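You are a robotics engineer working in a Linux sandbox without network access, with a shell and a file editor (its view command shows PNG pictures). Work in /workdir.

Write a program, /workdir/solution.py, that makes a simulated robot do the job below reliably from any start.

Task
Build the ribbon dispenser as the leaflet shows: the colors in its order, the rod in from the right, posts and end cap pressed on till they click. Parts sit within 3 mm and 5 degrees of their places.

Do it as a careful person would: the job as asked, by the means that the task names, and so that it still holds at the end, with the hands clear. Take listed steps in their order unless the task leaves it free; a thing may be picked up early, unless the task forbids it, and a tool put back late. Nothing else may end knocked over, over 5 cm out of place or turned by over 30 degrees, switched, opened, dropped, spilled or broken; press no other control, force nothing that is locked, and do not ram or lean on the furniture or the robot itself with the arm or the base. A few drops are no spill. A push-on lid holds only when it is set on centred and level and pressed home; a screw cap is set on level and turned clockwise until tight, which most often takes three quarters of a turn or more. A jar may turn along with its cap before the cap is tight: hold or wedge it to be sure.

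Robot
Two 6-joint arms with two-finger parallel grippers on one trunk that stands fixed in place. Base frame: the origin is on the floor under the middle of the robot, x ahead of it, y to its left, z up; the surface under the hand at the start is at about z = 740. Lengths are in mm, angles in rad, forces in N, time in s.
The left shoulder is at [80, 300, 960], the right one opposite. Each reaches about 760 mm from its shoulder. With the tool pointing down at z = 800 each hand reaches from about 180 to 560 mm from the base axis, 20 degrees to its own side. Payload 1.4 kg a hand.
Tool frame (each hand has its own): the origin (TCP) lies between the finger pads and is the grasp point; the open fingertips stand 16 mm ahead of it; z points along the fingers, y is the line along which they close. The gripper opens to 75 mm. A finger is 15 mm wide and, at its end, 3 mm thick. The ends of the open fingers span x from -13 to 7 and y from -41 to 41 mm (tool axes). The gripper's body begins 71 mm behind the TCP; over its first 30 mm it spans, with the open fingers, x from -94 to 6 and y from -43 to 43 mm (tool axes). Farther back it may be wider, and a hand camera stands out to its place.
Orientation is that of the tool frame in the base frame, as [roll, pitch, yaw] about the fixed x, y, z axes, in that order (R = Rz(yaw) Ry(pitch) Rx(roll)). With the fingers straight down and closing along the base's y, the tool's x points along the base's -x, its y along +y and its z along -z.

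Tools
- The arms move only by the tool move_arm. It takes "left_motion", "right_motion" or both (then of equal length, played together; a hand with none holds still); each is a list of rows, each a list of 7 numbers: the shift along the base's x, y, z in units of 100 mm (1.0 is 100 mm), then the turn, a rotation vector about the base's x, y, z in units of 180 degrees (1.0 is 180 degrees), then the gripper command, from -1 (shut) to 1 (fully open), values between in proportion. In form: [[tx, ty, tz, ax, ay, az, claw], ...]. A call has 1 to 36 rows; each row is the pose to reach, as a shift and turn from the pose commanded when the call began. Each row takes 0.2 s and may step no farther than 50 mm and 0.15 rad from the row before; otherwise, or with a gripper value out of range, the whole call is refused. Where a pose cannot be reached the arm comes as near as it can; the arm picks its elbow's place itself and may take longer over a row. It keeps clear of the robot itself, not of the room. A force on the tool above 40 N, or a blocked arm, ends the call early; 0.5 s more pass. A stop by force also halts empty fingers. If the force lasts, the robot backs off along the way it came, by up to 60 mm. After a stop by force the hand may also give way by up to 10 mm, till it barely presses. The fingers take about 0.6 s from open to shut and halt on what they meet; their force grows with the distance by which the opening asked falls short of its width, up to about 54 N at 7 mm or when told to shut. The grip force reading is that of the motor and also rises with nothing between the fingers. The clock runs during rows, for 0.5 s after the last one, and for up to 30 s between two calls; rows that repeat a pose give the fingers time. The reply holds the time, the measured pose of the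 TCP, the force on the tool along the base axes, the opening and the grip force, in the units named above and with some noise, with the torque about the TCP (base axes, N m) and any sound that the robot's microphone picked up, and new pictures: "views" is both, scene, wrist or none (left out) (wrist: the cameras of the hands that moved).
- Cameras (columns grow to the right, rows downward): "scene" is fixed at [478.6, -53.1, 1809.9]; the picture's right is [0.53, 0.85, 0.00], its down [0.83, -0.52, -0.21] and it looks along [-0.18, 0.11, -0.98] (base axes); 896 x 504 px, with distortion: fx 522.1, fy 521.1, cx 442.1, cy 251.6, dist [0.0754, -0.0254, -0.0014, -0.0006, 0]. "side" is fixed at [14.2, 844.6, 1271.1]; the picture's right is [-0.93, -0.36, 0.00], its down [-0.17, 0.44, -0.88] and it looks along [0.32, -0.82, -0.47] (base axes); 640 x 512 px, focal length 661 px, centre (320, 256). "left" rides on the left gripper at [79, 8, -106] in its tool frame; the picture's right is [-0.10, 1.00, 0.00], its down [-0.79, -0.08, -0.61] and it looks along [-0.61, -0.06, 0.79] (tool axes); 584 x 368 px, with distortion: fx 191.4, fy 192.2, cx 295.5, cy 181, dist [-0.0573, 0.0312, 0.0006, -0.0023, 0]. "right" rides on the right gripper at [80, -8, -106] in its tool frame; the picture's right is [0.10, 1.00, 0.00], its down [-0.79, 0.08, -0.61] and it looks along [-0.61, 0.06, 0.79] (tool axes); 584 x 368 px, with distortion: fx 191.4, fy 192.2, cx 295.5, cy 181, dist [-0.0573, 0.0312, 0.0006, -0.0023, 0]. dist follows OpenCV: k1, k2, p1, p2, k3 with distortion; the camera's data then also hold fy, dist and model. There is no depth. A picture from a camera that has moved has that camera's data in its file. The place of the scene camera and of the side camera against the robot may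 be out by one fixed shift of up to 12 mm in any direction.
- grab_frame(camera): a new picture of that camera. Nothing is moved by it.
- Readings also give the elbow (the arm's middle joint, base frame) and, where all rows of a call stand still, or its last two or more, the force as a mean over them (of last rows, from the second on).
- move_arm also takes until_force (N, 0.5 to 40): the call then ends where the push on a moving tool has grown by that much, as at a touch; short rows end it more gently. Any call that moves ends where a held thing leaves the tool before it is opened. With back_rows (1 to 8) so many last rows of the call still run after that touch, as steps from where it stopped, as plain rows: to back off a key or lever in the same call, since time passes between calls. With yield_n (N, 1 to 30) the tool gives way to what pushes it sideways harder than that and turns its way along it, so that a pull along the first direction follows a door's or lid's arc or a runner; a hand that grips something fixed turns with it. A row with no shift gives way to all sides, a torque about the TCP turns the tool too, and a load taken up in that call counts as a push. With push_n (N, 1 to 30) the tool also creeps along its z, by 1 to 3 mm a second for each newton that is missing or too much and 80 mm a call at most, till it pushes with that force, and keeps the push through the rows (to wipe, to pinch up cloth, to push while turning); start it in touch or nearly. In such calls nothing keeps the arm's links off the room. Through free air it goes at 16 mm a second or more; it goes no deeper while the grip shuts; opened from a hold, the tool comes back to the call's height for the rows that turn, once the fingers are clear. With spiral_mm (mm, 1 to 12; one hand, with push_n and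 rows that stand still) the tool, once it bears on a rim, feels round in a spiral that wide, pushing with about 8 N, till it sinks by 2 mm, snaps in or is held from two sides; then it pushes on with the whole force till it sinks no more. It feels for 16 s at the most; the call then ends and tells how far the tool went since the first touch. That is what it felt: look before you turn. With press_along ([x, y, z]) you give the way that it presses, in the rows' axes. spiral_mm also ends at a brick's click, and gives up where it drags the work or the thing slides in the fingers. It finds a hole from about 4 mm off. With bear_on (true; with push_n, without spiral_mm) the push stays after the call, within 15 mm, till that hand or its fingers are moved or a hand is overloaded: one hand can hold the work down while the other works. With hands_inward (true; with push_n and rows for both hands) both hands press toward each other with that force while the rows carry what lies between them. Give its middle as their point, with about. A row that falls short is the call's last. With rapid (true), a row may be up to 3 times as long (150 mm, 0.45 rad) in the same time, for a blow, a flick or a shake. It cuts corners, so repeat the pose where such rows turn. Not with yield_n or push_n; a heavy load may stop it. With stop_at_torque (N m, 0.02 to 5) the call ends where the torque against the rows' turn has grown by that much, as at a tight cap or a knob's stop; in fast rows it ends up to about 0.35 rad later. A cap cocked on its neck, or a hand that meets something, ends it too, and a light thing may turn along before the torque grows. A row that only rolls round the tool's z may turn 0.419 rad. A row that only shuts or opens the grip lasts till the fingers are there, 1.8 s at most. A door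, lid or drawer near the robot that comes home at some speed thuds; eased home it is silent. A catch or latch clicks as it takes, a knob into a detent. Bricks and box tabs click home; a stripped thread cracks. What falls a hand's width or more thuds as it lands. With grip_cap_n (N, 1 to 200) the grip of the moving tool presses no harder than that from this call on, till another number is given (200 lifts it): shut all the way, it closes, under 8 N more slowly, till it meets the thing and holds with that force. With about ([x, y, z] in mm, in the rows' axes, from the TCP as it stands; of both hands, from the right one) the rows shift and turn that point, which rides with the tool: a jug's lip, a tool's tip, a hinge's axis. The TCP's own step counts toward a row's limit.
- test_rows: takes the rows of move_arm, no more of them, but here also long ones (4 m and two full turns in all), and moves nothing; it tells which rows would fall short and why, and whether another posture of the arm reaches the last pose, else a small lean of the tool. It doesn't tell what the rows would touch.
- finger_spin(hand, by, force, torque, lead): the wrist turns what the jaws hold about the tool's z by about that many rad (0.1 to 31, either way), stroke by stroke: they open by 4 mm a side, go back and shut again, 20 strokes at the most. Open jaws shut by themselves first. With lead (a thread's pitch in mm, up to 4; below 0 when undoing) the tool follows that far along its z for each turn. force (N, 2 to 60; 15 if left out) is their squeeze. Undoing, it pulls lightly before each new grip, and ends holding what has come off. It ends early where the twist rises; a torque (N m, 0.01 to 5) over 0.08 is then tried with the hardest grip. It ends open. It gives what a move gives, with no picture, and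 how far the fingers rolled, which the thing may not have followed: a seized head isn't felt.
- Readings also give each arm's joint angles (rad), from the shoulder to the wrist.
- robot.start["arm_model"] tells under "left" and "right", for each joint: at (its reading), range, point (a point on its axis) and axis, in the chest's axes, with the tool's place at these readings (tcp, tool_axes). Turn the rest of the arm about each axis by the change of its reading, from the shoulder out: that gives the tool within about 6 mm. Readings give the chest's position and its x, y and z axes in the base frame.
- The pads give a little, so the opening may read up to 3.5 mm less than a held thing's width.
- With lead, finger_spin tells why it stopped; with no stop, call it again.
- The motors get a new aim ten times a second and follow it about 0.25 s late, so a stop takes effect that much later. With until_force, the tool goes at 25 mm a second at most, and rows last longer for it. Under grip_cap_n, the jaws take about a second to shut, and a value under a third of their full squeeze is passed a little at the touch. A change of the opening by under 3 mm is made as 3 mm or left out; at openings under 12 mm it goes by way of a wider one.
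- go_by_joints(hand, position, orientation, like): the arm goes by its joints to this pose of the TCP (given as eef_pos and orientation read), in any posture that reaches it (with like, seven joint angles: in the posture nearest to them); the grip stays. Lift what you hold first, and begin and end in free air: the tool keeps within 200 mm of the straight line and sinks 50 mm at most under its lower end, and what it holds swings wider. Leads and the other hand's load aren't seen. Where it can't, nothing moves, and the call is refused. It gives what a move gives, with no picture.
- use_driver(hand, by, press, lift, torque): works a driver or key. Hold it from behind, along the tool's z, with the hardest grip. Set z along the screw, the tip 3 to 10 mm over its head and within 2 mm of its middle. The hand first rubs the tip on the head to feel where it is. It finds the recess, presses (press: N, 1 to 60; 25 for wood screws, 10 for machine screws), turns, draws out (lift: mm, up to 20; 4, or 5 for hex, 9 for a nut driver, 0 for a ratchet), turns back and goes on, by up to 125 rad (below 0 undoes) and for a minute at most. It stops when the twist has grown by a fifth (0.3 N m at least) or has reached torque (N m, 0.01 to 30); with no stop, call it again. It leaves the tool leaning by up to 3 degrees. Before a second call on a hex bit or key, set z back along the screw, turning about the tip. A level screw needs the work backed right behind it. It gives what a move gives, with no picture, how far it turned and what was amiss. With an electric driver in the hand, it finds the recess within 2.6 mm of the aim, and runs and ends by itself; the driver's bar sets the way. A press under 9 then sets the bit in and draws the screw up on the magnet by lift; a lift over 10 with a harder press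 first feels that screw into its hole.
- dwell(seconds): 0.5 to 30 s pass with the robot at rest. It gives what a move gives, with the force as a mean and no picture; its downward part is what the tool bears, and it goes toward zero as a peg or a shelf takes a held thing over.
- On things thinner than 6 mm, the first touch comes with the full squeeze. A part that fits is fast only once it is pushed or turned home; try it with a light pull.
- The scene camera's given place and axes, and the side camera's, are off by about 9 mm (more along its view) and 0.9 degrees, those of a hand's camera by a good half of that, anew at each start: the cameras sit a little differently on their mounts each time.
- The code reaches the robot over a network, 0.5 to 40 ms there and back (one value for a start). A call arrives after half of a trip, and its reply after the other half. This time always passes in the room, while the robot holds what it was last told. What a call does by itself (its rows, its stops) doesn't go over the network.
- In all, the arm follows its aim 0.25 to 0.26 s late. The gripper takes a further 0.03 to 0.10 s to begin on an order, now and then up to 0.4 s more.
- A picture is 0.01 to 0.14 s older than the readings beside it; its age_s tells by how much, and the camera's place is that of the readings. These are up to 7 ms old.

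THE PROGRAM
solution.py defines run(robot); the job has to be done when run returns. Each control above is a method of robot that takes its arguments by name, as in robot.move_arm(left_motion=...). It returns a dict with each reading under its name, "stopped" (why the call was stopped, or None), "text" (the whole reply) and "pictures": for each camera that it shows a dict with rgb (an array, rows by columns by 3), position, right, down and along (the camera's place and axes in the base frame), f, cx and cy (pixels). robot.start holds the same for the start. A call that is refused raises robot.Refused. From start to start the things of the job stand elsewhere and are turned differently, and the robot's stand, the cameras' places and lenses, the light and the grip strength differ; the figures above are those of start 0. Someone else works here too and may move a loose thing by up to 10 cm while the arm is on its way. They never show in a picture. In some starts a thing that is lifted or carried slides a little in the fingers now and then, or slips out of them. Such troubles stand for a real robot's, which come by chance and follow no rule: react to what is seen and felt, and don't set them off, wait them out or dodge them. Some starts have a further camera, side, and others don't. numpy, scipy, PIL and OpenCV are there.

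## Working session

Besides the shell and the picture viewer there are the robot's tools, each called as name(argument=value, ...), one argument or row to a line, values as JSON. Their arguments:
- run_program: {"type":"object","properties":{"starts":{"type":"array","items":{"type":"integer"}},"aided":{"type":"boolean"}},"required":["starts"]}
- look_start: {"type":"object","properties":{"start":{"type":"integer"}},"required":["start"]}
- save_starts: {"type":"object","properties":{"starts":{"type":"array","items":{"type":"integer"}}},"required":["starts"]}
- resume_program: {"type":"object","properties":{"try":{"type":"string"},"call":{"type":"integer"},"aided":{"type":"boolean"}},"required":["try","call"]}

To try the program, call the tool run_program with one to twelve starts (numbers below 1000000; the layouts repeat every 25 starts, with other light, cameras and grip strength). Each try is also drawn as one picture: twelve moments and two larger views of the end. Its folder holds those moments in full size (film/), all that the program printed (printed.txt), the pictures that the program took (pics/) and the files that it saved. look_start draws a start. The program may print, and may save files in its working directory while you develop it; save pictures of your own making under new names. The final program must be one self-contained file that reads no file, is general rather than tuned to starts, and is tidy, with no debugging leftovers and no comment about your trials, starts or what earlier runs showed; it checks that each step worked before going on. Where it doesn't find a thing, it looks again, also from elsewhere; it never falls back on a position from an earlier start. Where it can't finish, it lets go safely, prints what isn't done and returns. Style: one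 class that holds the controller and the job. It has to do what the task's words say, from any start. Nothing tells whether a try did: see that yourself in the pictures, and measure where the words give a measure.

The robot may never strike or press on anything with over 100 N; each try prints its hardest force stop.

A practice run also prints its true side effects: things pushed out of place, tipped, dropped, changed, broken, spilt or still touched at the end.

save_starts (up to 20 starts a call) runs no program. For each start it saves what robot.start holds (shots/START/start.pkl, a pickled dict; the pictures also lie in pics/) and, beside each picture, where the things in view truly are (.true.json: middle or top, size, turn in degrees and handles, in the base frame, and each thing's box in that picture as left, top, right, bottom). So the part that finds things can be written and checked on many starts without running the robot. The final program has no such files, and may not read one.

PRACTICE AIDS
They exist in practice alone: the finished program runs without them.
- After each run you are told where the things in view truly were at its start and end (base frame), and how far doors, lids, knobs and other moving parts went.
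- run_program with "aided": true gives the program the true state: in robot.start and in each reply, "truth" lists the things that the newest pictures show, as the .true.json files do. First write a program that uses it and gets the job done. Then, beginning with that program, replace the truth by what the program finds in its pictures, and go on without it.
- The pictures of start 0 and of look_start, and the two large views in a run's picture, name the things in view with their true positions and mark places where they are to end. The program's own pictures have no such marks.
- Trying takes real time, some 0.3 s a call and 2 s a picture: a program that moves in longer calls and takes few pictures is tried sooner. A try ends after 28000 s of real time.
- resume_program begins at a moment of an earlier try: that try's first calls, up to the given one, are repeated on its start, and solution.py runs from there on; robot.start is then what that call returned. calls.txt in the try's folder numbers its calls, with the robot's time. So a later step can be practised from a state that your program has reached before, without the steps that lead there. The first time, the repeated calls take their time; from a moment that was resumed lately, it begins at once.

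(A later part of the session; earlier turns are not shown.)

```bash
cd /workdir && ls && cat mk.sh final.sh ev.sh x51.py && ls src && wc -l src/* && diff -r src src_049
```

```text
all.py
armfit.py
armfit2.py
ba.py
crop.py
dev.py
devv.py
e1.py
e2.py
e3.py
e4.py
ed.py
ev.sh
ev2.sh
explib.py
final.sh
final_044.py
final_049.py
geofit.py
head.txt
kin.py
lg.sh
lh.sh
meas049.py
mk.sh
mont.py
off.py
pics
resume.txt
runs
scan.py
shots
solution.py
sp1.py
sp2.py
sp3.py
src
src_025
src_030
src_032
src_035
src_038
src_042
src_043
src_046
src_049
src_old
start0
t1.py
t10.py
t11.py
t12.py
t13.py
t14.py
t15.py
t16.py
t17.py
t18.py
t19.py
t2.py
t20.py
t21.py
t22.py
t23.py
t24.py
t25.py
t26.py
t27.py
t28.py
t29.py
t3.py
t30.py
t31.py
t32.py
t33.py
t34.py
t35.py
t36.py
t37.py
t38.py
t39.py
t4.py
t40.py
t41.py
t42.py
t43.py
t44.py
t45.py
t46.py
t47.py
t48.py
t49.py
t5.py
t50.py
t51.py
t52.py
t53.py
t54.py
t55.py
t56.py
t57.py
t58.py
t59.py
t6.py
t60.py
t61.py
t62.py
t63.py
t64.py
t65.py
t66.py
t67.py
t68.py
t69.py
t7.py
t70.py
t71.py
t72.py
t73.py
t74.py
t8.py
t9.py
tail.txt
tmp
tr.py
x1.py
x10.py
x11.py
x12.py
x13.py
x14.py
x15.py
x2.py
x3.py
x4.py
x5.py
x51.py
x6.py
x7.py
x8.py
x9.py
xlib.py
zoom.py
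#!/bin/sh
cat src/*.py xlib.py $1 > solution.py && python3 -c "import ast;ast.parse(open('solution.py').read())"
#!/bin/sh
cat head.txt src/*.py tail.txt > ${1:-solution.py} && python3 -c "import ast;ast.parse(open('${1:-solution.py}').read())"
#!/bin/sh
# ev.sh NNN : troubles of each start of a run
for d in runs/$1_start*; do echo "== $d $(grep -h '^END' $d/log.txt) adj:$(grep -c ' centre ' $d/log.txt) pin:$(grep -c ' pinpoint ' $d/log.txt) cal:$(grep -c ' calibrate' $d/log.txt) sets:$(grep -c ' set_down ' $d/log.txt)"; grep -h "HALT\|FAILED\|CRASH\|INJECT\|GAVE\|   !" $d/log.txt | grep -v "heard: snap\|heard: click" | cut -c1-130 | awk '!s[$0]++' | head -${2:-8}; done

# dev: leave the rod too far right after the cap press, to exercise ease_rod
def _leave(s):
    arm=s.right
    s.push({arm:-5*s.base.pose[:3,:3]@arm.seat.way})
    s.let_go(arm,s.FREE_SPARE,seat=arm.seat)
X.leave_rod=_leave
_home=X.home_in
def home_in(s,arm,M,*a,**k):
    who=sys._getframe(1).f_code.co_name
    if who=='ease_rod': say('     ease before',arm.place-M[:3,3],s.reply['right_contact_force'])
    r=_home(s,arm,M,*a,**k)
    if who=='ease_rod': say('     ease after',r,arm.place-M[:3,3],s.reply['right_contact_force'])
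    return r
X.home_in=home_in
a_geo.py
b_arm.py
b_shapes.py
c_view.py
c_wfind.py
c_wparts.py
d_belief.py
d_ground.py
e_control.py
f_job.py
   111 src/a_geo.py
    60 src/b_arm.py
   200 src/b_shapes.py
   219 src/c_view.py
   153 src/c_wfind.py
   142 src/c_wparts.py
   285 src/d_belief.py
   113 src/d_ground.py
   911 src/e_control.py
   324 src/f_job.py
  2518 total
diff -r src/b_shapes.py src_049/b_shapes.py
188c188
<     return [box((-100, 172), (-440, 440), (780, 872), "unknown", 0.0)] + [
---
>     return [box((-100, 166), (-440, 440), (780, 860), "unknown", 0.0)] + [
diff -r src/e_control.py src_049/e_control.py
68c68
<         paths = {arm: [arm.command, *np.clip(path, JOINT_LOW, JOINT_HIGH)] for arm, path in aims.items()}
---
>         paths = {arm: [arm.command] + list(path) for arm, path in aims.items()}
358,359c358,359
<         """By how much a part may have shifted unseen. In their seats, the rod and the spools can only slide."""
<         if part in (self.rod, *self.spools.values()) and self.seated(part):
---
>         """By how much a part may have shifted unseen. Once the rod is in its holes, it can only slide."""
>         if part is self.rod and self.seated(part):
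diff -r src/f_job.py src_049/f_job.py
77c77
<             + [Seat(colour + " spool", [self.spools[colour]], (x, SLOT_Y, REST_Z), ((2, 0.4, 0.3), 0.3), -EZ, [47], drop=9.5)
---
>             + [Seat(colour + " spool", [self.spools[colour]], (x, SLOT_Y, REST_Z), ((2, 0.4, 0.3), 1), -EZ, [47], drop=9.5)
80c80
<                Seat("end cap", [self.cap], (-102, SLOT_Y, REST_Z), ((2, 0.5, 0.4), 0.5), EX, [14], 0.7, clicks=True, arms=["left"])]
---
>                Seat("end cap", [self.cap], (-102, SLOT_Y, REST_Z), ((1.5, 0.5, 0.4), 0.5), EX, [14], 0.7, clicks=True, arms=["left"])]
104,105c104,105
<     def leave_rod(self):
<         """Push the rod's head toward the last divider and let go of it there. More force would leave that divider leaning."""
---
>     def leave_rod(self, force):
>         """Push the rod's head toward the last divider and let go of it there. Too much force would leave that divider leaning."""
107,108c107,108
<         for force in (4.5, 1.6):
<             self.push({arm: force * self.base.pose[:3, :3] @ arm.seat.way})
---
>         for share in (1, 0.35):
>             self.push({arm: share * force * self.base.pose[:3, :3] @ arm.seat.way})
160c160
<             self.leave_rod()
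---
>             self.leave_rod(4.5)
174c174
<             self.settle(seat.part, seat)
---
>             self.belief.loosen(seat.part, seat.part.play(*seat.rattle, self.base.pose @ seat.local))
212,214c212
<     def ease_rod(self, seat):
<         """Slide the rod to the left, until the end cap is in the middle of its seat."""
<         arm, shift = self.right, (0.5 - self.play_taken(seat)) * self.base.pose[:3, 0]
---
>     def push_rod_home(self):
216,219c214
<         M = shifted(arm.pose, shift)
<         self.glide(arm, M, 1, False)
<         self.home_in(arm, M, (2.5, 0.6, 2.5))
<         self.let_go(arm, self.FREE_SPARE, seat=arm.seat)
---
>         self.leave_rod(6.5)
284,286c279,281
<         """Put back what has come off. The rod and the spools have play along the rod: bring each near the middle of its place."""
<         self.attempt(self.inspect)
<         for limit in (1.5, 1.7, 2.0, 2.4):
---
>         """Put back what has come off. The spools and the rod have play along the rod: bring each near the middle of its place."""
>         for _ in range(3):
>             self.attempt(self.inspect)
292,295c287
<             loose = [seat for seat in self.seats if seat.part is self.cap and self.play_taken(seat) > limit]
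<             loose += [seat for seat in self.seats if seat.drop and abs(self.play_taken(seat)) > limit]
<             if not empty + loose:
<                 return
---
>             loose = [seat for seat in self.seats if seat.drop and abs(self.play_taken(seat)) > 1.75]
298,299c290,295
<                     self.attempt(self.centre if seat.drop else self.ease_rod, seat, tries=2)
<             self.attempt(self.inspect)
---
>                     self.attempt(self.centre, seat, tries=2)
>             if not empty + loose:
>                 break
>         if self.play_taken(self.seat_of(self.cap)) > 1.3:
>             with contextlib.suppress(Halt):
>                 self.attempt(self.push_rod_home, tries=2)
```

```bash
cd /workdir && cat src/f_job.py && cat xlib.py
```

```text
    def press(self, arm, seat):
        """Press the held part home with growing force until it clicks; the other hand holds against it if it holds the rod."""
        way, other = self.thrust(seat), self.other(arm)

        def push(force):
            self.push({arm: way * force} | ({other: -way * (force + 1.5)} if other.held else {}))

        for force in range(4, 33, 4):
            push(force)
            if seat.part:
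                break
            if self.offset(arm.held, seat)[0] > 5.5:
                raise Halt(f"the {seat.name} bears on its rim")
        push(0)
        seat.presses += 1

    def try_release(self, arm):
        """Open the fingers and shut them again: a part that its seat does not bear is then missed between them."""
        self.grip(arm, arm.width + self.FREE_SPARE)
        self.grip(arm, 0)

    # ------------------------------------------------------------ the job

    def site(self):
        """Where the base is to stand: facing the robot, near both arms, with room to be turned."""
        spots = grid(np.arange(self.edge + 65, 620, 4), np.arange(-160, 240, 4))
        cramp = np.maximum(np.hypot(*BASE_HALF) + 14 - self.ground(self.base).space(spots), 0)
        return flat((*spots[np.argmin(np.linalg.norm(spots - (390, 10), axis=1) + 12 * cramp)], TABLE), -np.pi / 2)

    def place_base(self):
        """Slide the base to its site, then turn it there, with new grips as the arms' reach asks for them."""
        for _ in range(6):
            self.locate(self.base)
            site, now = self.site(), self.base.pose
            shift, turn = site[:3, 3] - now[:3, 3], wrap(yaw_of(site) - yaw_of(now))
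            if np.linalg.norm(shift) < 25 and abs(turn) < 7 * DEG:
                return
            slide = [shifted(now, t * shift) for t in spaced(0, 1, 20 / np.linalg.norm(shift))[1:]] if np.linalg.norm(shift) > 10 else []
            swing = [(slide or [now])[-1] @ turned(EZ, angle) for angle in spaced(0, turn / DEG, 12)[1:]]
            ground, options = self.ground(self.base), []
            for arm in self.arms:
                costs = np.array([ground.costs(arm, pose @ self.base.grips, 35, 39) for pose in [now] + slide + swing])
                for hold, cost in zip(self.base.grips, costs.T):
                    steps = int(np.cumprod(np.isfinite(cost)).sum())
                    if steps > 1:
                        options.append((cost[:steps].mean() + cost[0] - steps, steps - 1, arm, hold))
            if not options:
                raise Halt("no hand can move the base")
            _, steps, arm, hold = min(options, key=lambda option: option[0])
            self.take(arm, self.base, hold, 35, 4)
            for poses in (slide[:steps], swing[:max(steps - len(slide), 0)]):
                self.drag(arm, [pose @ hold for pose in poses])
            self.leave_base(arm)
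            self.look(arm, self.base)
        raise Halt("the base could not be brought to face the robot")

    def drag(self, arm, frames):
        """Move a hand that holds the base through the frames, with the pull that the base's friction is felt to take."""
        last = arm.pose
        for M in frames + frames[-1:]:
            self.play({arm: self.lead(arm, self.line(arm, M, 10, last))})
            arm.load = -np.r_[self.reply[arm.name + "_contact_force"], self.reply[arm.name + "_torque"]] * (1, 1, 0, 0, 0, 1)
            last = M
            if np.linalg.norm(arm.load[:3]) > 22:
                raise Halt("the base sticks")
        if frames:
            self.relax(arm)

    def leave_base(self, arm):
        self.let_go(arm, 4, flat((*self.base.place[:2], TABLE), yaw_of(self.base.pose)))

    def lay_out(self):
        """The seats of the parts, in the leaflet's order."""
        self.seats = (
            [Seat("divider", self.dividers, (x, SLOT_Y, SLOT_FLOOR + DIVIDER_HALF[2]), (0.3, 0.5), -EZ, [BASE_TOP - SLOT_FLOOR]) for x in SLOT_X]
            + [Seat(colour + " spool", [self.spools[colour]], (x, SLOT_Y, REST_Z), ((2, 0.4, 0.3), 0.3), -EZ, [47], drop=9.5)
               for colour, x in zip(self.order, BAY_X)]
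            + [Seat("rod", [self.rod], (-1, SLOT_Y, REST_Z), ((3, 0.4, 0.2), 0.15), -EX, list(SLOT_X[::-1] + ROD_HALF + 1), 1.5, arms=["right"]),
               Seat("end cap", [self.cap], (-102, SLOT_Y, REST_Z), ((2, 0.5, 0.4), 0.5), EX, [14], 0.7, clicks=True, arms=["left"])]
            + [Seat("post", self.posts, (x, PEG_Y, BASE_TOP + POST_HALF), ((0.2, 0.2, 0.8), 0.5), -EZ, [PEG_TOP - BASE_TOP], clicks=True)
               for x in PEG_X]
            + [Seat("bar", [self.bar], (0, PEG_Y, BASE_TOP + POST_HALF + POST_SHOULDER + BAR_HALF[2]), (0.5, 0.5), -EZ, [10])])

    def seat_of(self, part):
        return next(seat for seat in self.seats if part in seat.parts)

    def vacant(self):
        """The first seat that is still empty, or None."""
        return next((seat for seat in self.seats if not seat.part), None)

    def hold_rod(self):
        """Hold the rod by its head, lightly pushed home."""
        arm, seat = self.right, self.seat_of(self.rod)
        way = self.base.pose[:3, :3] @ seat.way
        cost, turn = self.ground(self.rod).holds(arm, self.rod, [self.rod.pose], self.FREE_SPARE + 4, way)
        j = np.argmin(cost + 99 * self.rod.demerits)
        if np.isinf(cost[j]):
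            raise Halt("the rod's head is out of reach")
        self.take(arm, self.rod, self.rod.turns[turn[j]] @ self.rod.grips[j], 2 * HEAD_R, self.FREE_SPARE + 4)
        arm.seat = seat
        self.push({arm: 3 * way})

    def leave_rod(self):
        """Push the rod's head toward the last divider and let go of it there. More force would leave that divider leaning."""
        arm = self.right
        for force in (4.5, 1.6):
            self.push({arm: force * self.base.pose[:3, :3] @ arm.seat.way})
        self.let_go(arm, self.FREE_SPARE, seat=arm.seat)

    def regrip(self, arm, seat):
        """The hand that is to put a held part into its seat, and its frame there; the part changes hands if it has to."""
        part = arm.held
        self.rise(arm)
        for hand in (arm, self.other(arm)):
            if hand is arm or self.hand_over(arm, seat):
                cost, _, planned = self.delivery(hand, [self.course(seat)], self.FREE_SPARE, self.thrust(seat))
                if cost < 6 + 6 * (hand is not arm) and hand.name in seat.arms:
                    return hand, planned
        self.put_aside(part.parent)
        raise Halt(f"the {part.name} was held awkwardly")

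    def fit(self, seat):
        """Bring a part to its seat, put it in, and see that it sits. The rod waits if it has knocked a part out of an earlier seat."""
        for part in self.parts:
            if part is self.base or part.stray:
                self.locate(part)
        if self.rod in seat.parts and self.rod.stray and self.rod.parent not in self.arms:
            self.inspect()
        if seat is not self.vacant():
            return
        arm, planned, engaged = next((arm for arm in self.arms if arm.held in seat.parts), None), None, False
        if arm is None:
            spare = [part for part in seat.parts if not self.seated(part)]
            part = min(spare, key=lambda part: (part.lost, np.linalg.norm(part.place - apply(self.base.pose, seat.local[:3, 3]))))
            arm, hold, width, planned = self.prepare(part, seat)
            engaged = self.engaged(part, seat)
            self.take(arm, part, hold, width, self.FREE_SPARE if engaged else self.PICK_SPARE)
        part = arm.held
        if planned is None:
            arm, planned = self.regrip(arm, seat)
        if not engaged:
            on_base = inv(self.base.pose) @ planned
            self.rise(arm)
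            self.travel(arm, self.carry(arm, planned, self.course(seat)[0]))
            self.look(arm, self.base, part)
            if np.linalg.norm((self.base.pose @ on_base - planned)[:3, 3]) > 20:
                raise Halt("the base has been moved")
            if not seat.way[2]:
                self.glide(arm, self.carry(arm, planned, self.course(seat)[0]), 10)
        if part is self.cap:
            self.hold_rod()
        self.insert(arm, seat, planned)
        if seat.clicks:
            self.press(arm, seat)
        if part is self.rod:
            self.try_release(arm)
        self.let_go(arm, self.FREE_SPARE, seat=seat)
        if part is self.cap:
            self.leave_rod()
        if not seat.part and part is not self.rod:
            self.study(self.shoot(arm.camera), [self.base, part])
            self.locate(part)
            shift, turn = self.misfit(part, seat)
            if shift > 2.5 + np.max(seat.rattle[0]) or turn > 6 or seat.clicks and (seat.presses < 3 or shift > 2):
                raise Halt(f"the {part.name} does not sit right")
        seat.part = part

    def inspect(self):
        """Look at the dispenser from both sides. A seat counts as empty again if the pictures speak against its part."""
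        self.locate(self.base)
        evidence = {seat: 0.0 for seat in self.seats if seat.part}
        for seat in evidence:
            self.settle(seat.part, seat)
        for arm in self.arms:
            if picture := self.view(apply(self.base.pose, (-50 * arm.side, SLOT_Y, 82)), [arm]):
                self.study(picture, [self.base] + [seat.part for seat in evidence])
                for seat in evidence:
                    share, count = self.belief.see(picture, [seat.part], self.scene(picture), np.inf)
                    evidence[seat] += self.merit(picture, seat.part, share + 0.1, count)
        for seat in evidence:
            if evidence[seat] < -15 and seat.part not in self.posts:
                seat.part.lost, seat.part.sure, seat.part.stray = True, False, True
                seat.part = None

    def play_taken(self, seat):
        """How far a part sits to the right of its seat's middle."""
        return apply(inv(self.base.pose), seat.part.place)[0] - seat.local[0, 3]

    def centre(self, seat):
        """Ease a spool to the middle of its bay: the fingertips feel for the dividers' tops, then close just short of holding it."""
        part, width, across, options = seat.part, 2 * SPOOL_HALF, self.base.pose[:3, 0], []
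        ground, halfway = self.ground(*self.spools.values()), shifted(part.pose, 1.2 * EZ - across * self.play_taken(seat) / 2)
        for arm in self.arms:
            cost, turn = ground.holds(arm, part, [halfway], self.FREE_SPARE)
            cost[part.widths != width] = np.inf
            j = cost.argmin()
            options.append((cost[j], arm, inv(part.pose) @ halfway @ part.turns[turn[j]] @ part.grips[j]))
        cost, arm, hold = min(options, key=lambda option: option[0])
        if np.isinf(cost):
            raise Halt(f"the {part.name} is out of reach")
        M = self.reach(arm, part, hold, width, self.FREE_SPARE)
        self.glide(arm, shifted(M, -6 * EZ), 2, False)
        aside = across @ (M[:3, 3] - apply(self.base.pose, seat.local[:3, 3])) + 0.2 * self.play_taken(seat)
        M = shifted(M, EZ * (arm.place[2] + 1.8 - M[2, 3]) - aside * across)
        self.glide(arm, M, 1, False)
        self.home_in(arm, M, (2.5, 0.7, 1.0))
        self.grip(arm, width + 1)
        self.settle(part, seat)
        self.let_go(arm, self.FREE_SPARE)

    def ease_rod(self, seat):
        """Slide the rod to the left, until the end cap is in the middle of its seat."""
        arm, shift = self.right, (0.5 - self.play_taken(seat)) * self.base.pose[:3, 0]
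        self.hold_rod()
        M = shifted(arm.pose, shift)
        self.glide(arm, M, 1, False)
        self.home_in(arm, M, (2.5, 0.6, 2.5))
        self.let_go(arm, self.FREE_SPARE, seat=arm.seat)

    def recover(self, patience):
        """After a mishap: get the hands into free air. They put down what they hold once it has seen more mishaps than `patience`."""
        if any(arm.held for arm in self.arms):
            self.call("dwell", seconds=0.5)
        for arm in filter(self.emptied, self.arms):
            part, seat, arm.held, arm.seat = arm.held, arm.seat, None, None
            if seat and seat.part:
                self.settle(part, seat)
            else:
                self.belief.put(part, part.pose)
                part.lost, part.sure, part.stray = True, False, not part.level
        for arm in self.arms:
            part, seat = arm.held, arm.seat
            if seat or arm.load.any():
                self.relax(arm)
            if part is self.base:
                self.leave_base(arm)
            elif seat and seat.part:
                self.let_go(arm, self.FREE_SPARE, seat=seat)
            elif seat:
                out = max(seat.gates[0] + 15 - self.offset(part, seat)[0], 5) * self.base.pose[:3, :3] @ -seat.way
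                self.glide(arm, shifted(arm.pose, out), 8, False)
                arm.seat = None
            if arm.astray:
                self.glide(arm, shifted(self.above(arm, arm.pose, self.ground()), 15 * EZ), 10, False)
                self.jump(arm, arm.q)
        for arm in self.arms:
            arm.mishaps += 1
            if arm.held and (arm.mishaps > patience or self.confused):
                arm.mishaps = 0
                self.put_aside(arm)
        if self.confused and self.seats:
            self.calibrate()

    def attempt(self, step, *arguments, tries=10):
        """Do a step, trying again after each mishap; a fit that breaks down numerically counts as one."""
        for _ in range(tries):
            try:
                self.recover(2 if step == self.fit else 0)
                return step(*arguments)
            except (Halt, ValueError, cv2.error) as mishap:
                trouble = str(mishap)
        raise Halt(trouble)

    def build(self):
        for arm in self.arms:
            self.attempt(self.jump, arm, arm.readings_for(self.parking(arm)))
        self.attempt(self.survey)
        self.lay_out()
        self.assemble()

    def assemble(self):
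        """Fill the seats in their order. The posts are stood up before the rod is taken, or they might roll away."""
        if not any(seat.part for seat in self.seats):
            self.attempt(self.place_base)
        for seat in itertools.islice(iter(self.vacant, None), 2 * len(self.seats)):
            if self.rod in seat.parts:
                for post, peg in zip(self.posts, self.seats[-3:-1]):
                    self.attempt(self.prepare, post, peg)
            self.attempt(self.fit, seat)
        self.tidy()

    def tidy(self):
        """Put back what has come off. The rod and the spools have play along the rod: bring each near the middle of its place."""
        self.attempt(self.inspect)
        for limit in (1.5, 1.7, 2.0, 2.4):
            empty = [seat for seat in self.seats if not seat.part]
            for seat in empty:
                if seat.parts not in ([self.cap], [self.bar]):
                    raise Halt(f"the {seat.name} has come out of its seat")
                self.attempt(self.fit, seat)
            loose = [seat for seat in self.seats if seat.part is self.cap and self.play_taken(seat) > limit]
            loose += [seat for seat in self.seats if seat.drop and abs(self.play_taken(seat)) > limit]
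            if not empty + loose:
                return
            for seat in loose:
                with contextlib.suppress(Halt):
                    self.attempt(self.centre if seat.drop else self.ease_rod, seat, tries=2)
            self.attempt(self.inspect)

    def withdraw(self):
        """Leave the hands empty and clear of everything. A part that cannot be put aside is let go just above what is under it."""
        for arm in self.arms:
            for _ in range(2):
                try:
                    self.attempt(self.park, arm, tries=3)
                    break
                except Halt:
                    with contextlib.suppress(Halt):
                        self.glide(arm, shifted(arm.pose, -EZ * (self.headroom(arm, [arm.pose], self.ground())[0] + 14)), 5, False)
                        self.let_go(arm, self.PICK_SPARE)

    def run(self):
        """Do the job, and tell what is not done."""
        try:
            self.build()
        except Halt as trouble:
            print(f"Stopped, because {trouble}.")
            if any(seat.part for seat in self.seats):
                with contextlib.suppress(Halt):
                    self.attempt(self.inspect, tries=2)
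        self.withdraw()
        undone = [seat.name for seat in self.seats if not seat.part or np.any(np.greater(self.misfit(seat.part, seat), (4, 12)))]
        print("Not done: " + (", ".join(undone) or "the whole job") if undone or not self.seats else "The dispenser is built.")


import pickle,time,traceback,os,glob,sys,builtins
np.set_printoptions(precision=1,suppress=True,linewidth=170)
LOG=open('log.txt','w')
def say(*a): print(*a,file=LOG,flush=True)
def d6(d): return np.r_[d[:3],d[3:]/DEG]
def overlay(pic,E,k=2):
    im=cv2.resize(pic.rgb[...,::-1].astype(np.uint8),None,fx=k,fy=k,interpolation=cv2.INTER_CUBIC)
    o,s=E.match(np.zeros(len(E.pixel)),1.0)
    for p,ss in zip(E.pixel,s):
        q=(p+.5)*k-.5
        cv2.circle(im,tuple(np.round(q*16).astype(int)),14,(0,255,0) if ss>.5 else (0,200,255) if ss>.15 else (0,0,255),-1,cv2.LINE_AA,4)
    return im
class Spy:
    def __init__(s,r): s.r=r;s.start=r.start;s.n=0;s.note(r.start.get('truth') or []);s.Refused=r.Refused
    def note(s,T):
        old=s.__dict__.setdefault('seen',{});s.latest={}
        for t in T:
            c=np.array(t['centre']);L=old.setdefault(t['name'],[])
            if not any(np.abs(c-p).max()<1.5 for p in L):
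                if s.n>12 and 'divider' not in t['name']: say('        truth',t['name'],c.astype(int).tolist(),t.get('yaw'),t.get('tilt'))
                L.append(c)
    def __getattr__(s,name):
        def call(**k):
            r=s.last=getattr(s.r,name)(**k);s.n+=1
            if r.get('truth'): s.note(r['truth'])
            odd=[l for l in r['text'].split('\n') if name!='grab_frame' and not l.startswith(('stops so far','left_','right_','time_s','chest','left joints','right joints','truth')) and l.strip()]
            if odd: say('   !',s.n,' | '.join(odd)[:300])
            return r
        return call
def nm(o):
    if isinstance(o,(Body,Seat)): return o.name
    if isinstance(o,np.ndarray) and o.shape==(4,4):
        return '<%d %d %d|yaw %d lean %d side %d>'%(*o[:3,3],np.arctan2(-o[0,1],o[1,1])/DEG,np.arctan2(-o[2,0],-o[2,2])/DEG,np.arcsin(np.clip(o[2,1],-1,1))/DEG)
    if isinstance(o,(float,np.floating)): return '%.1f'%o
    if isinstance(o,(tuple,list)): return '('+' '.join(map(nm,o[:6]))+')'
    if isinstance(o,np.ndarray) and o.size>6 or isinstance(o,(Picture,dict)): return '.'
    return str(o)
SC=[]
def spy_see(f):
    def g(self,picture,bodies,scene,*a,**k):
        r=f(self,picture,bodies,scene,*a,**k)
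        if r[1]>=FEW_EDGES and 'limit' not in k: SC.append(f'{bodies[0].name[:4]}{r[0]*10:.0f}')
        return r
    return g
Belief.see=spy_see(Belief.see)
def light(s):
    idx={id(b):i for i,b in enumerate(s.belief.bodies)}
    return dict(cov=s.belief.cov.astype(np.float64),bodies=[(b.name,b.state,idx.get(id(b.parent)),b.local,{k:(v.copy() if isinstance(v,np.ndarray) else v) for k,v in vars(b).items() if k in('lost','sure','stray','faults','slack','q','width','opening')}) for b in s.belief.bodies],
      held=[a.held and s.parts.index(a.held) for a in s.arms],parts=[idx[id(p)] for p in s.parts],order=s.order,edge=s.edge,wall=s.wall,seated=[t.part and s.parts.index(t.part) for t in s.seats])
class X(Builder):
    shots=0
    def shoot(s,camera):
        s.shots+=1;p=super().shoot(camera);r=s.robot.last;d=dict(r['pictures'][camera.name]);d['rgb']=cv2.imencode('.png',np.asarray(d['rgb']))[1];p.number=s.shots
        pickle.dump((light(s),camera.name,d,r.get('truth'),dict(s.robot.latest)),open(f'snap{s.shots:03d}.pkl','wb'));return p
    def dump(s,picture):
        sc=s.scene(picture);E=Edges(picture,[b for b in sc if b.state is not None and b not in s.arms and b is not s.leaflet]+[picture.hands[1]],sc)
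        if not len(E.pixel): return
        E.search(3)
        cv2.imwrite(f'v{picture.number:03d}.jpg',overlay(picture,E))
    def study(s,picture,focus=()):
        SC.clear();r=super().study(picture,focus);s.dump(picture)
        pickle.dump([s.parts.index(p) for p in focus],open(f'snap{picture.number:03d}.pkl','ab'))
        say(f'    v{s.shots} {picture.camera.name[0]} [{",".join(p.name[:4] for p in focus)}]',' '.join(SC),'MISSED '+r[0].name if r else '');return r
    def suppose(s,*a):
        r=super().suppose(*a);s.merits.append(round(r));return r
    merits=[]
    def find(s,pictures,part,*a):
        t=time.process_time();r=super().find(pictures,part,*a);[s.dump(p) for p in pictures]
        say(f'    v{s.shots} find{len(pictures)}',part.name,r,part.place,'z',part.pose[:3,2].round(2).tolist(),'x',part.pose[:3,0].round(2).tolist(),'%.1fs'%(time.process_time()-t),sorted(set(s.merits))[::-1][:3],[round(v) for v in a if v<1e4]);s.merits.clear();return r
    def offset(s,part,seat):
        r=super().offset(part,seat)
        if part.parent in s.arms and sys._getframe(1).f_code.co_name=='insert' and getattr(s,'lastoff',0)!=r[0]: s.lastoff=r[0];say('      off %.1f'%r[0],r[1],'F',np.array(s.reply[part.parent.name+'_contact_force']))
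        return r
    def misfit(s,part,seat):
        if sys._getframe(1).f_code.co_name=='engaged': return super().misfit(part,seat)
        H=s.base.pose@seat.local;G=part.nearest(H,part.pose);Rb=s.base.pose[:3,:3]
        say('    misfit',seat.name,Rb.T@(part.place-H[:3,3]),Rb.T@rotvec(part.pose[:3,:3]@G[:3,:3].T)/DEG,'doubt',d6(s.belief.doubt(part,s.base)))
        return super().misfit(part,seat)
    def inspect(s):
        super().inspect();say('    PLAY',np.array([s.play_taken(t) for t in s.seats[4:11] if t.part]))
    def grip(s,arm,o):
        super().grip(arm,o)
        if o==31: say('    centre',arm.width,arm.place,s.reply[arm.name+'_contact_force'])
        if o==0: say('    shut',arm.width,s.reply[arm.name+'_grip_force'])
    def play(s,aims,**k):
        super().play(aims,**k)
        if sys._getframe(1).f_code.co_name in('push','drag'): say('      ',[(a.name[0],a.place.round(1).tolist(),s.reply[a.name+'_contact_force'],s.reply[a.name+'_torque']) for a in aims])
    def attempt(s,step,*a,**k):
        r=s.robot;s.robot=None;pic=s.__dict__.pop('pic',None)
        pickle.dump((s.__dict__|{'reply':None},r.n),open(f'state{r.n:04d}.pkl','wb'));s.robot=r
        return super().attempt(step,*a,**k)
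def traced(name):
    f=getattr(X,name)
    def g(s,*a,**k):
        t=time.process_time()
        if name not in('plan','misfit','site','vantage','meeting'): say(f'{s.robot.n} {s.reply["time_s"]:.0f}s {name}',*map(nm,a))
        try: r=f(s,*a,**k)
        except (ValueError,cv2.error) as e:
            say('CRASH',name,traceback.format_exc()[-500:]);raise
        except Halt as e:
            if name=='build': say('FAILED',e)
            if name in('fit','place_base','recover','prepare','inspect','centre','ease_rod'): say('HALT',e)
            raise
        if name in('plan','misfit','site','vantage','meeting'): say(f'  {name} ->',nm(r),'%.1fs'%(time.process_time()-t))
        return r
    setattr(X,name,g)
for n in 'try_release survey sweep hand_over calibrate put_aside pinpoint fit inspect centre ease_rod place_base prepare take set_down insert press park plan site vantage meeting'.split(): traced(n)
def refresh(x):
    for k,v in dict(shunned=[],credible=65.,confused=False).items(): x.__dict__.setdefault(k,v)
    for p in x.parts:
        f={'base':base,'divider':divider,'rod':rod,'end cap':cap,'post':post,'bar':bar,'spool board':lambda:Part('spool board',spool_board_shape()),'rod board':lambda:Part('rod board',rod_board_shape())}.get(p.name) or (lambda:spool(p.name.split()[0]))
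        p.__dict__.update({k:v for k,v in vars(f()).items() if k not in('parent','local','state','lost','sure','stray','doubted','refuted') or k not in vars(p)})
    for b in x.belief.bodies+x.hands+[x.trunk,x.leaflet]: b.__dict__.setdefault('plate',False)
    x.trunk.solids,x.leaflet.solids=trunk_shape(),leaflet_shape()
    for a in x.arms:
        n=Arm(a.name,a.side);a.__dict__.update({k:v for k,v in vars(n).items() if k not in vars(a) or k=='solids'})
        for f,g in zip(a.fingers,n.fingers): f.solids=g.solids
def run(robot):
    import types
    m=types.ModuleType(__name__);m.__dict__.update(globals());sys.modules[__name__]=m
    if robot.start['time_s']>0:
        x=X.__new__(X);src=open('/workdir/resume.txt').read().strip();d,n=pickle.load(open(src,'rb'));x.__dict__.update(d);x.robot=Spy(robot);x.robot.n=n;x.reply=robot.start
        say('resumed',src)
        refresh(x)
        old=[s.part for s in x.seats];x.lay_out()
        for s,p in zip(x.seats,old): s.part=p
    else: x=X(Spy(robot))
    try:
        if robot.start['time_s']>0: X.build=X.assemble
        traced('build');x.run()
    except Exception: say('CRASH',traceback.format_exc()[-1500:]);print(traceback.format_exc()[-150:])
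    [s.part and x.misfit(s.part,s) for s in x.seats];say('END',sum(bool(s.part) for s in x.seats),x.shots,'pictures, cpu',round(time.process_time()),'odd',[round(a.oddness()) for a in x.arms],__import__('resource').getrusage(0).ru_maxrss//1024,'MB')
```

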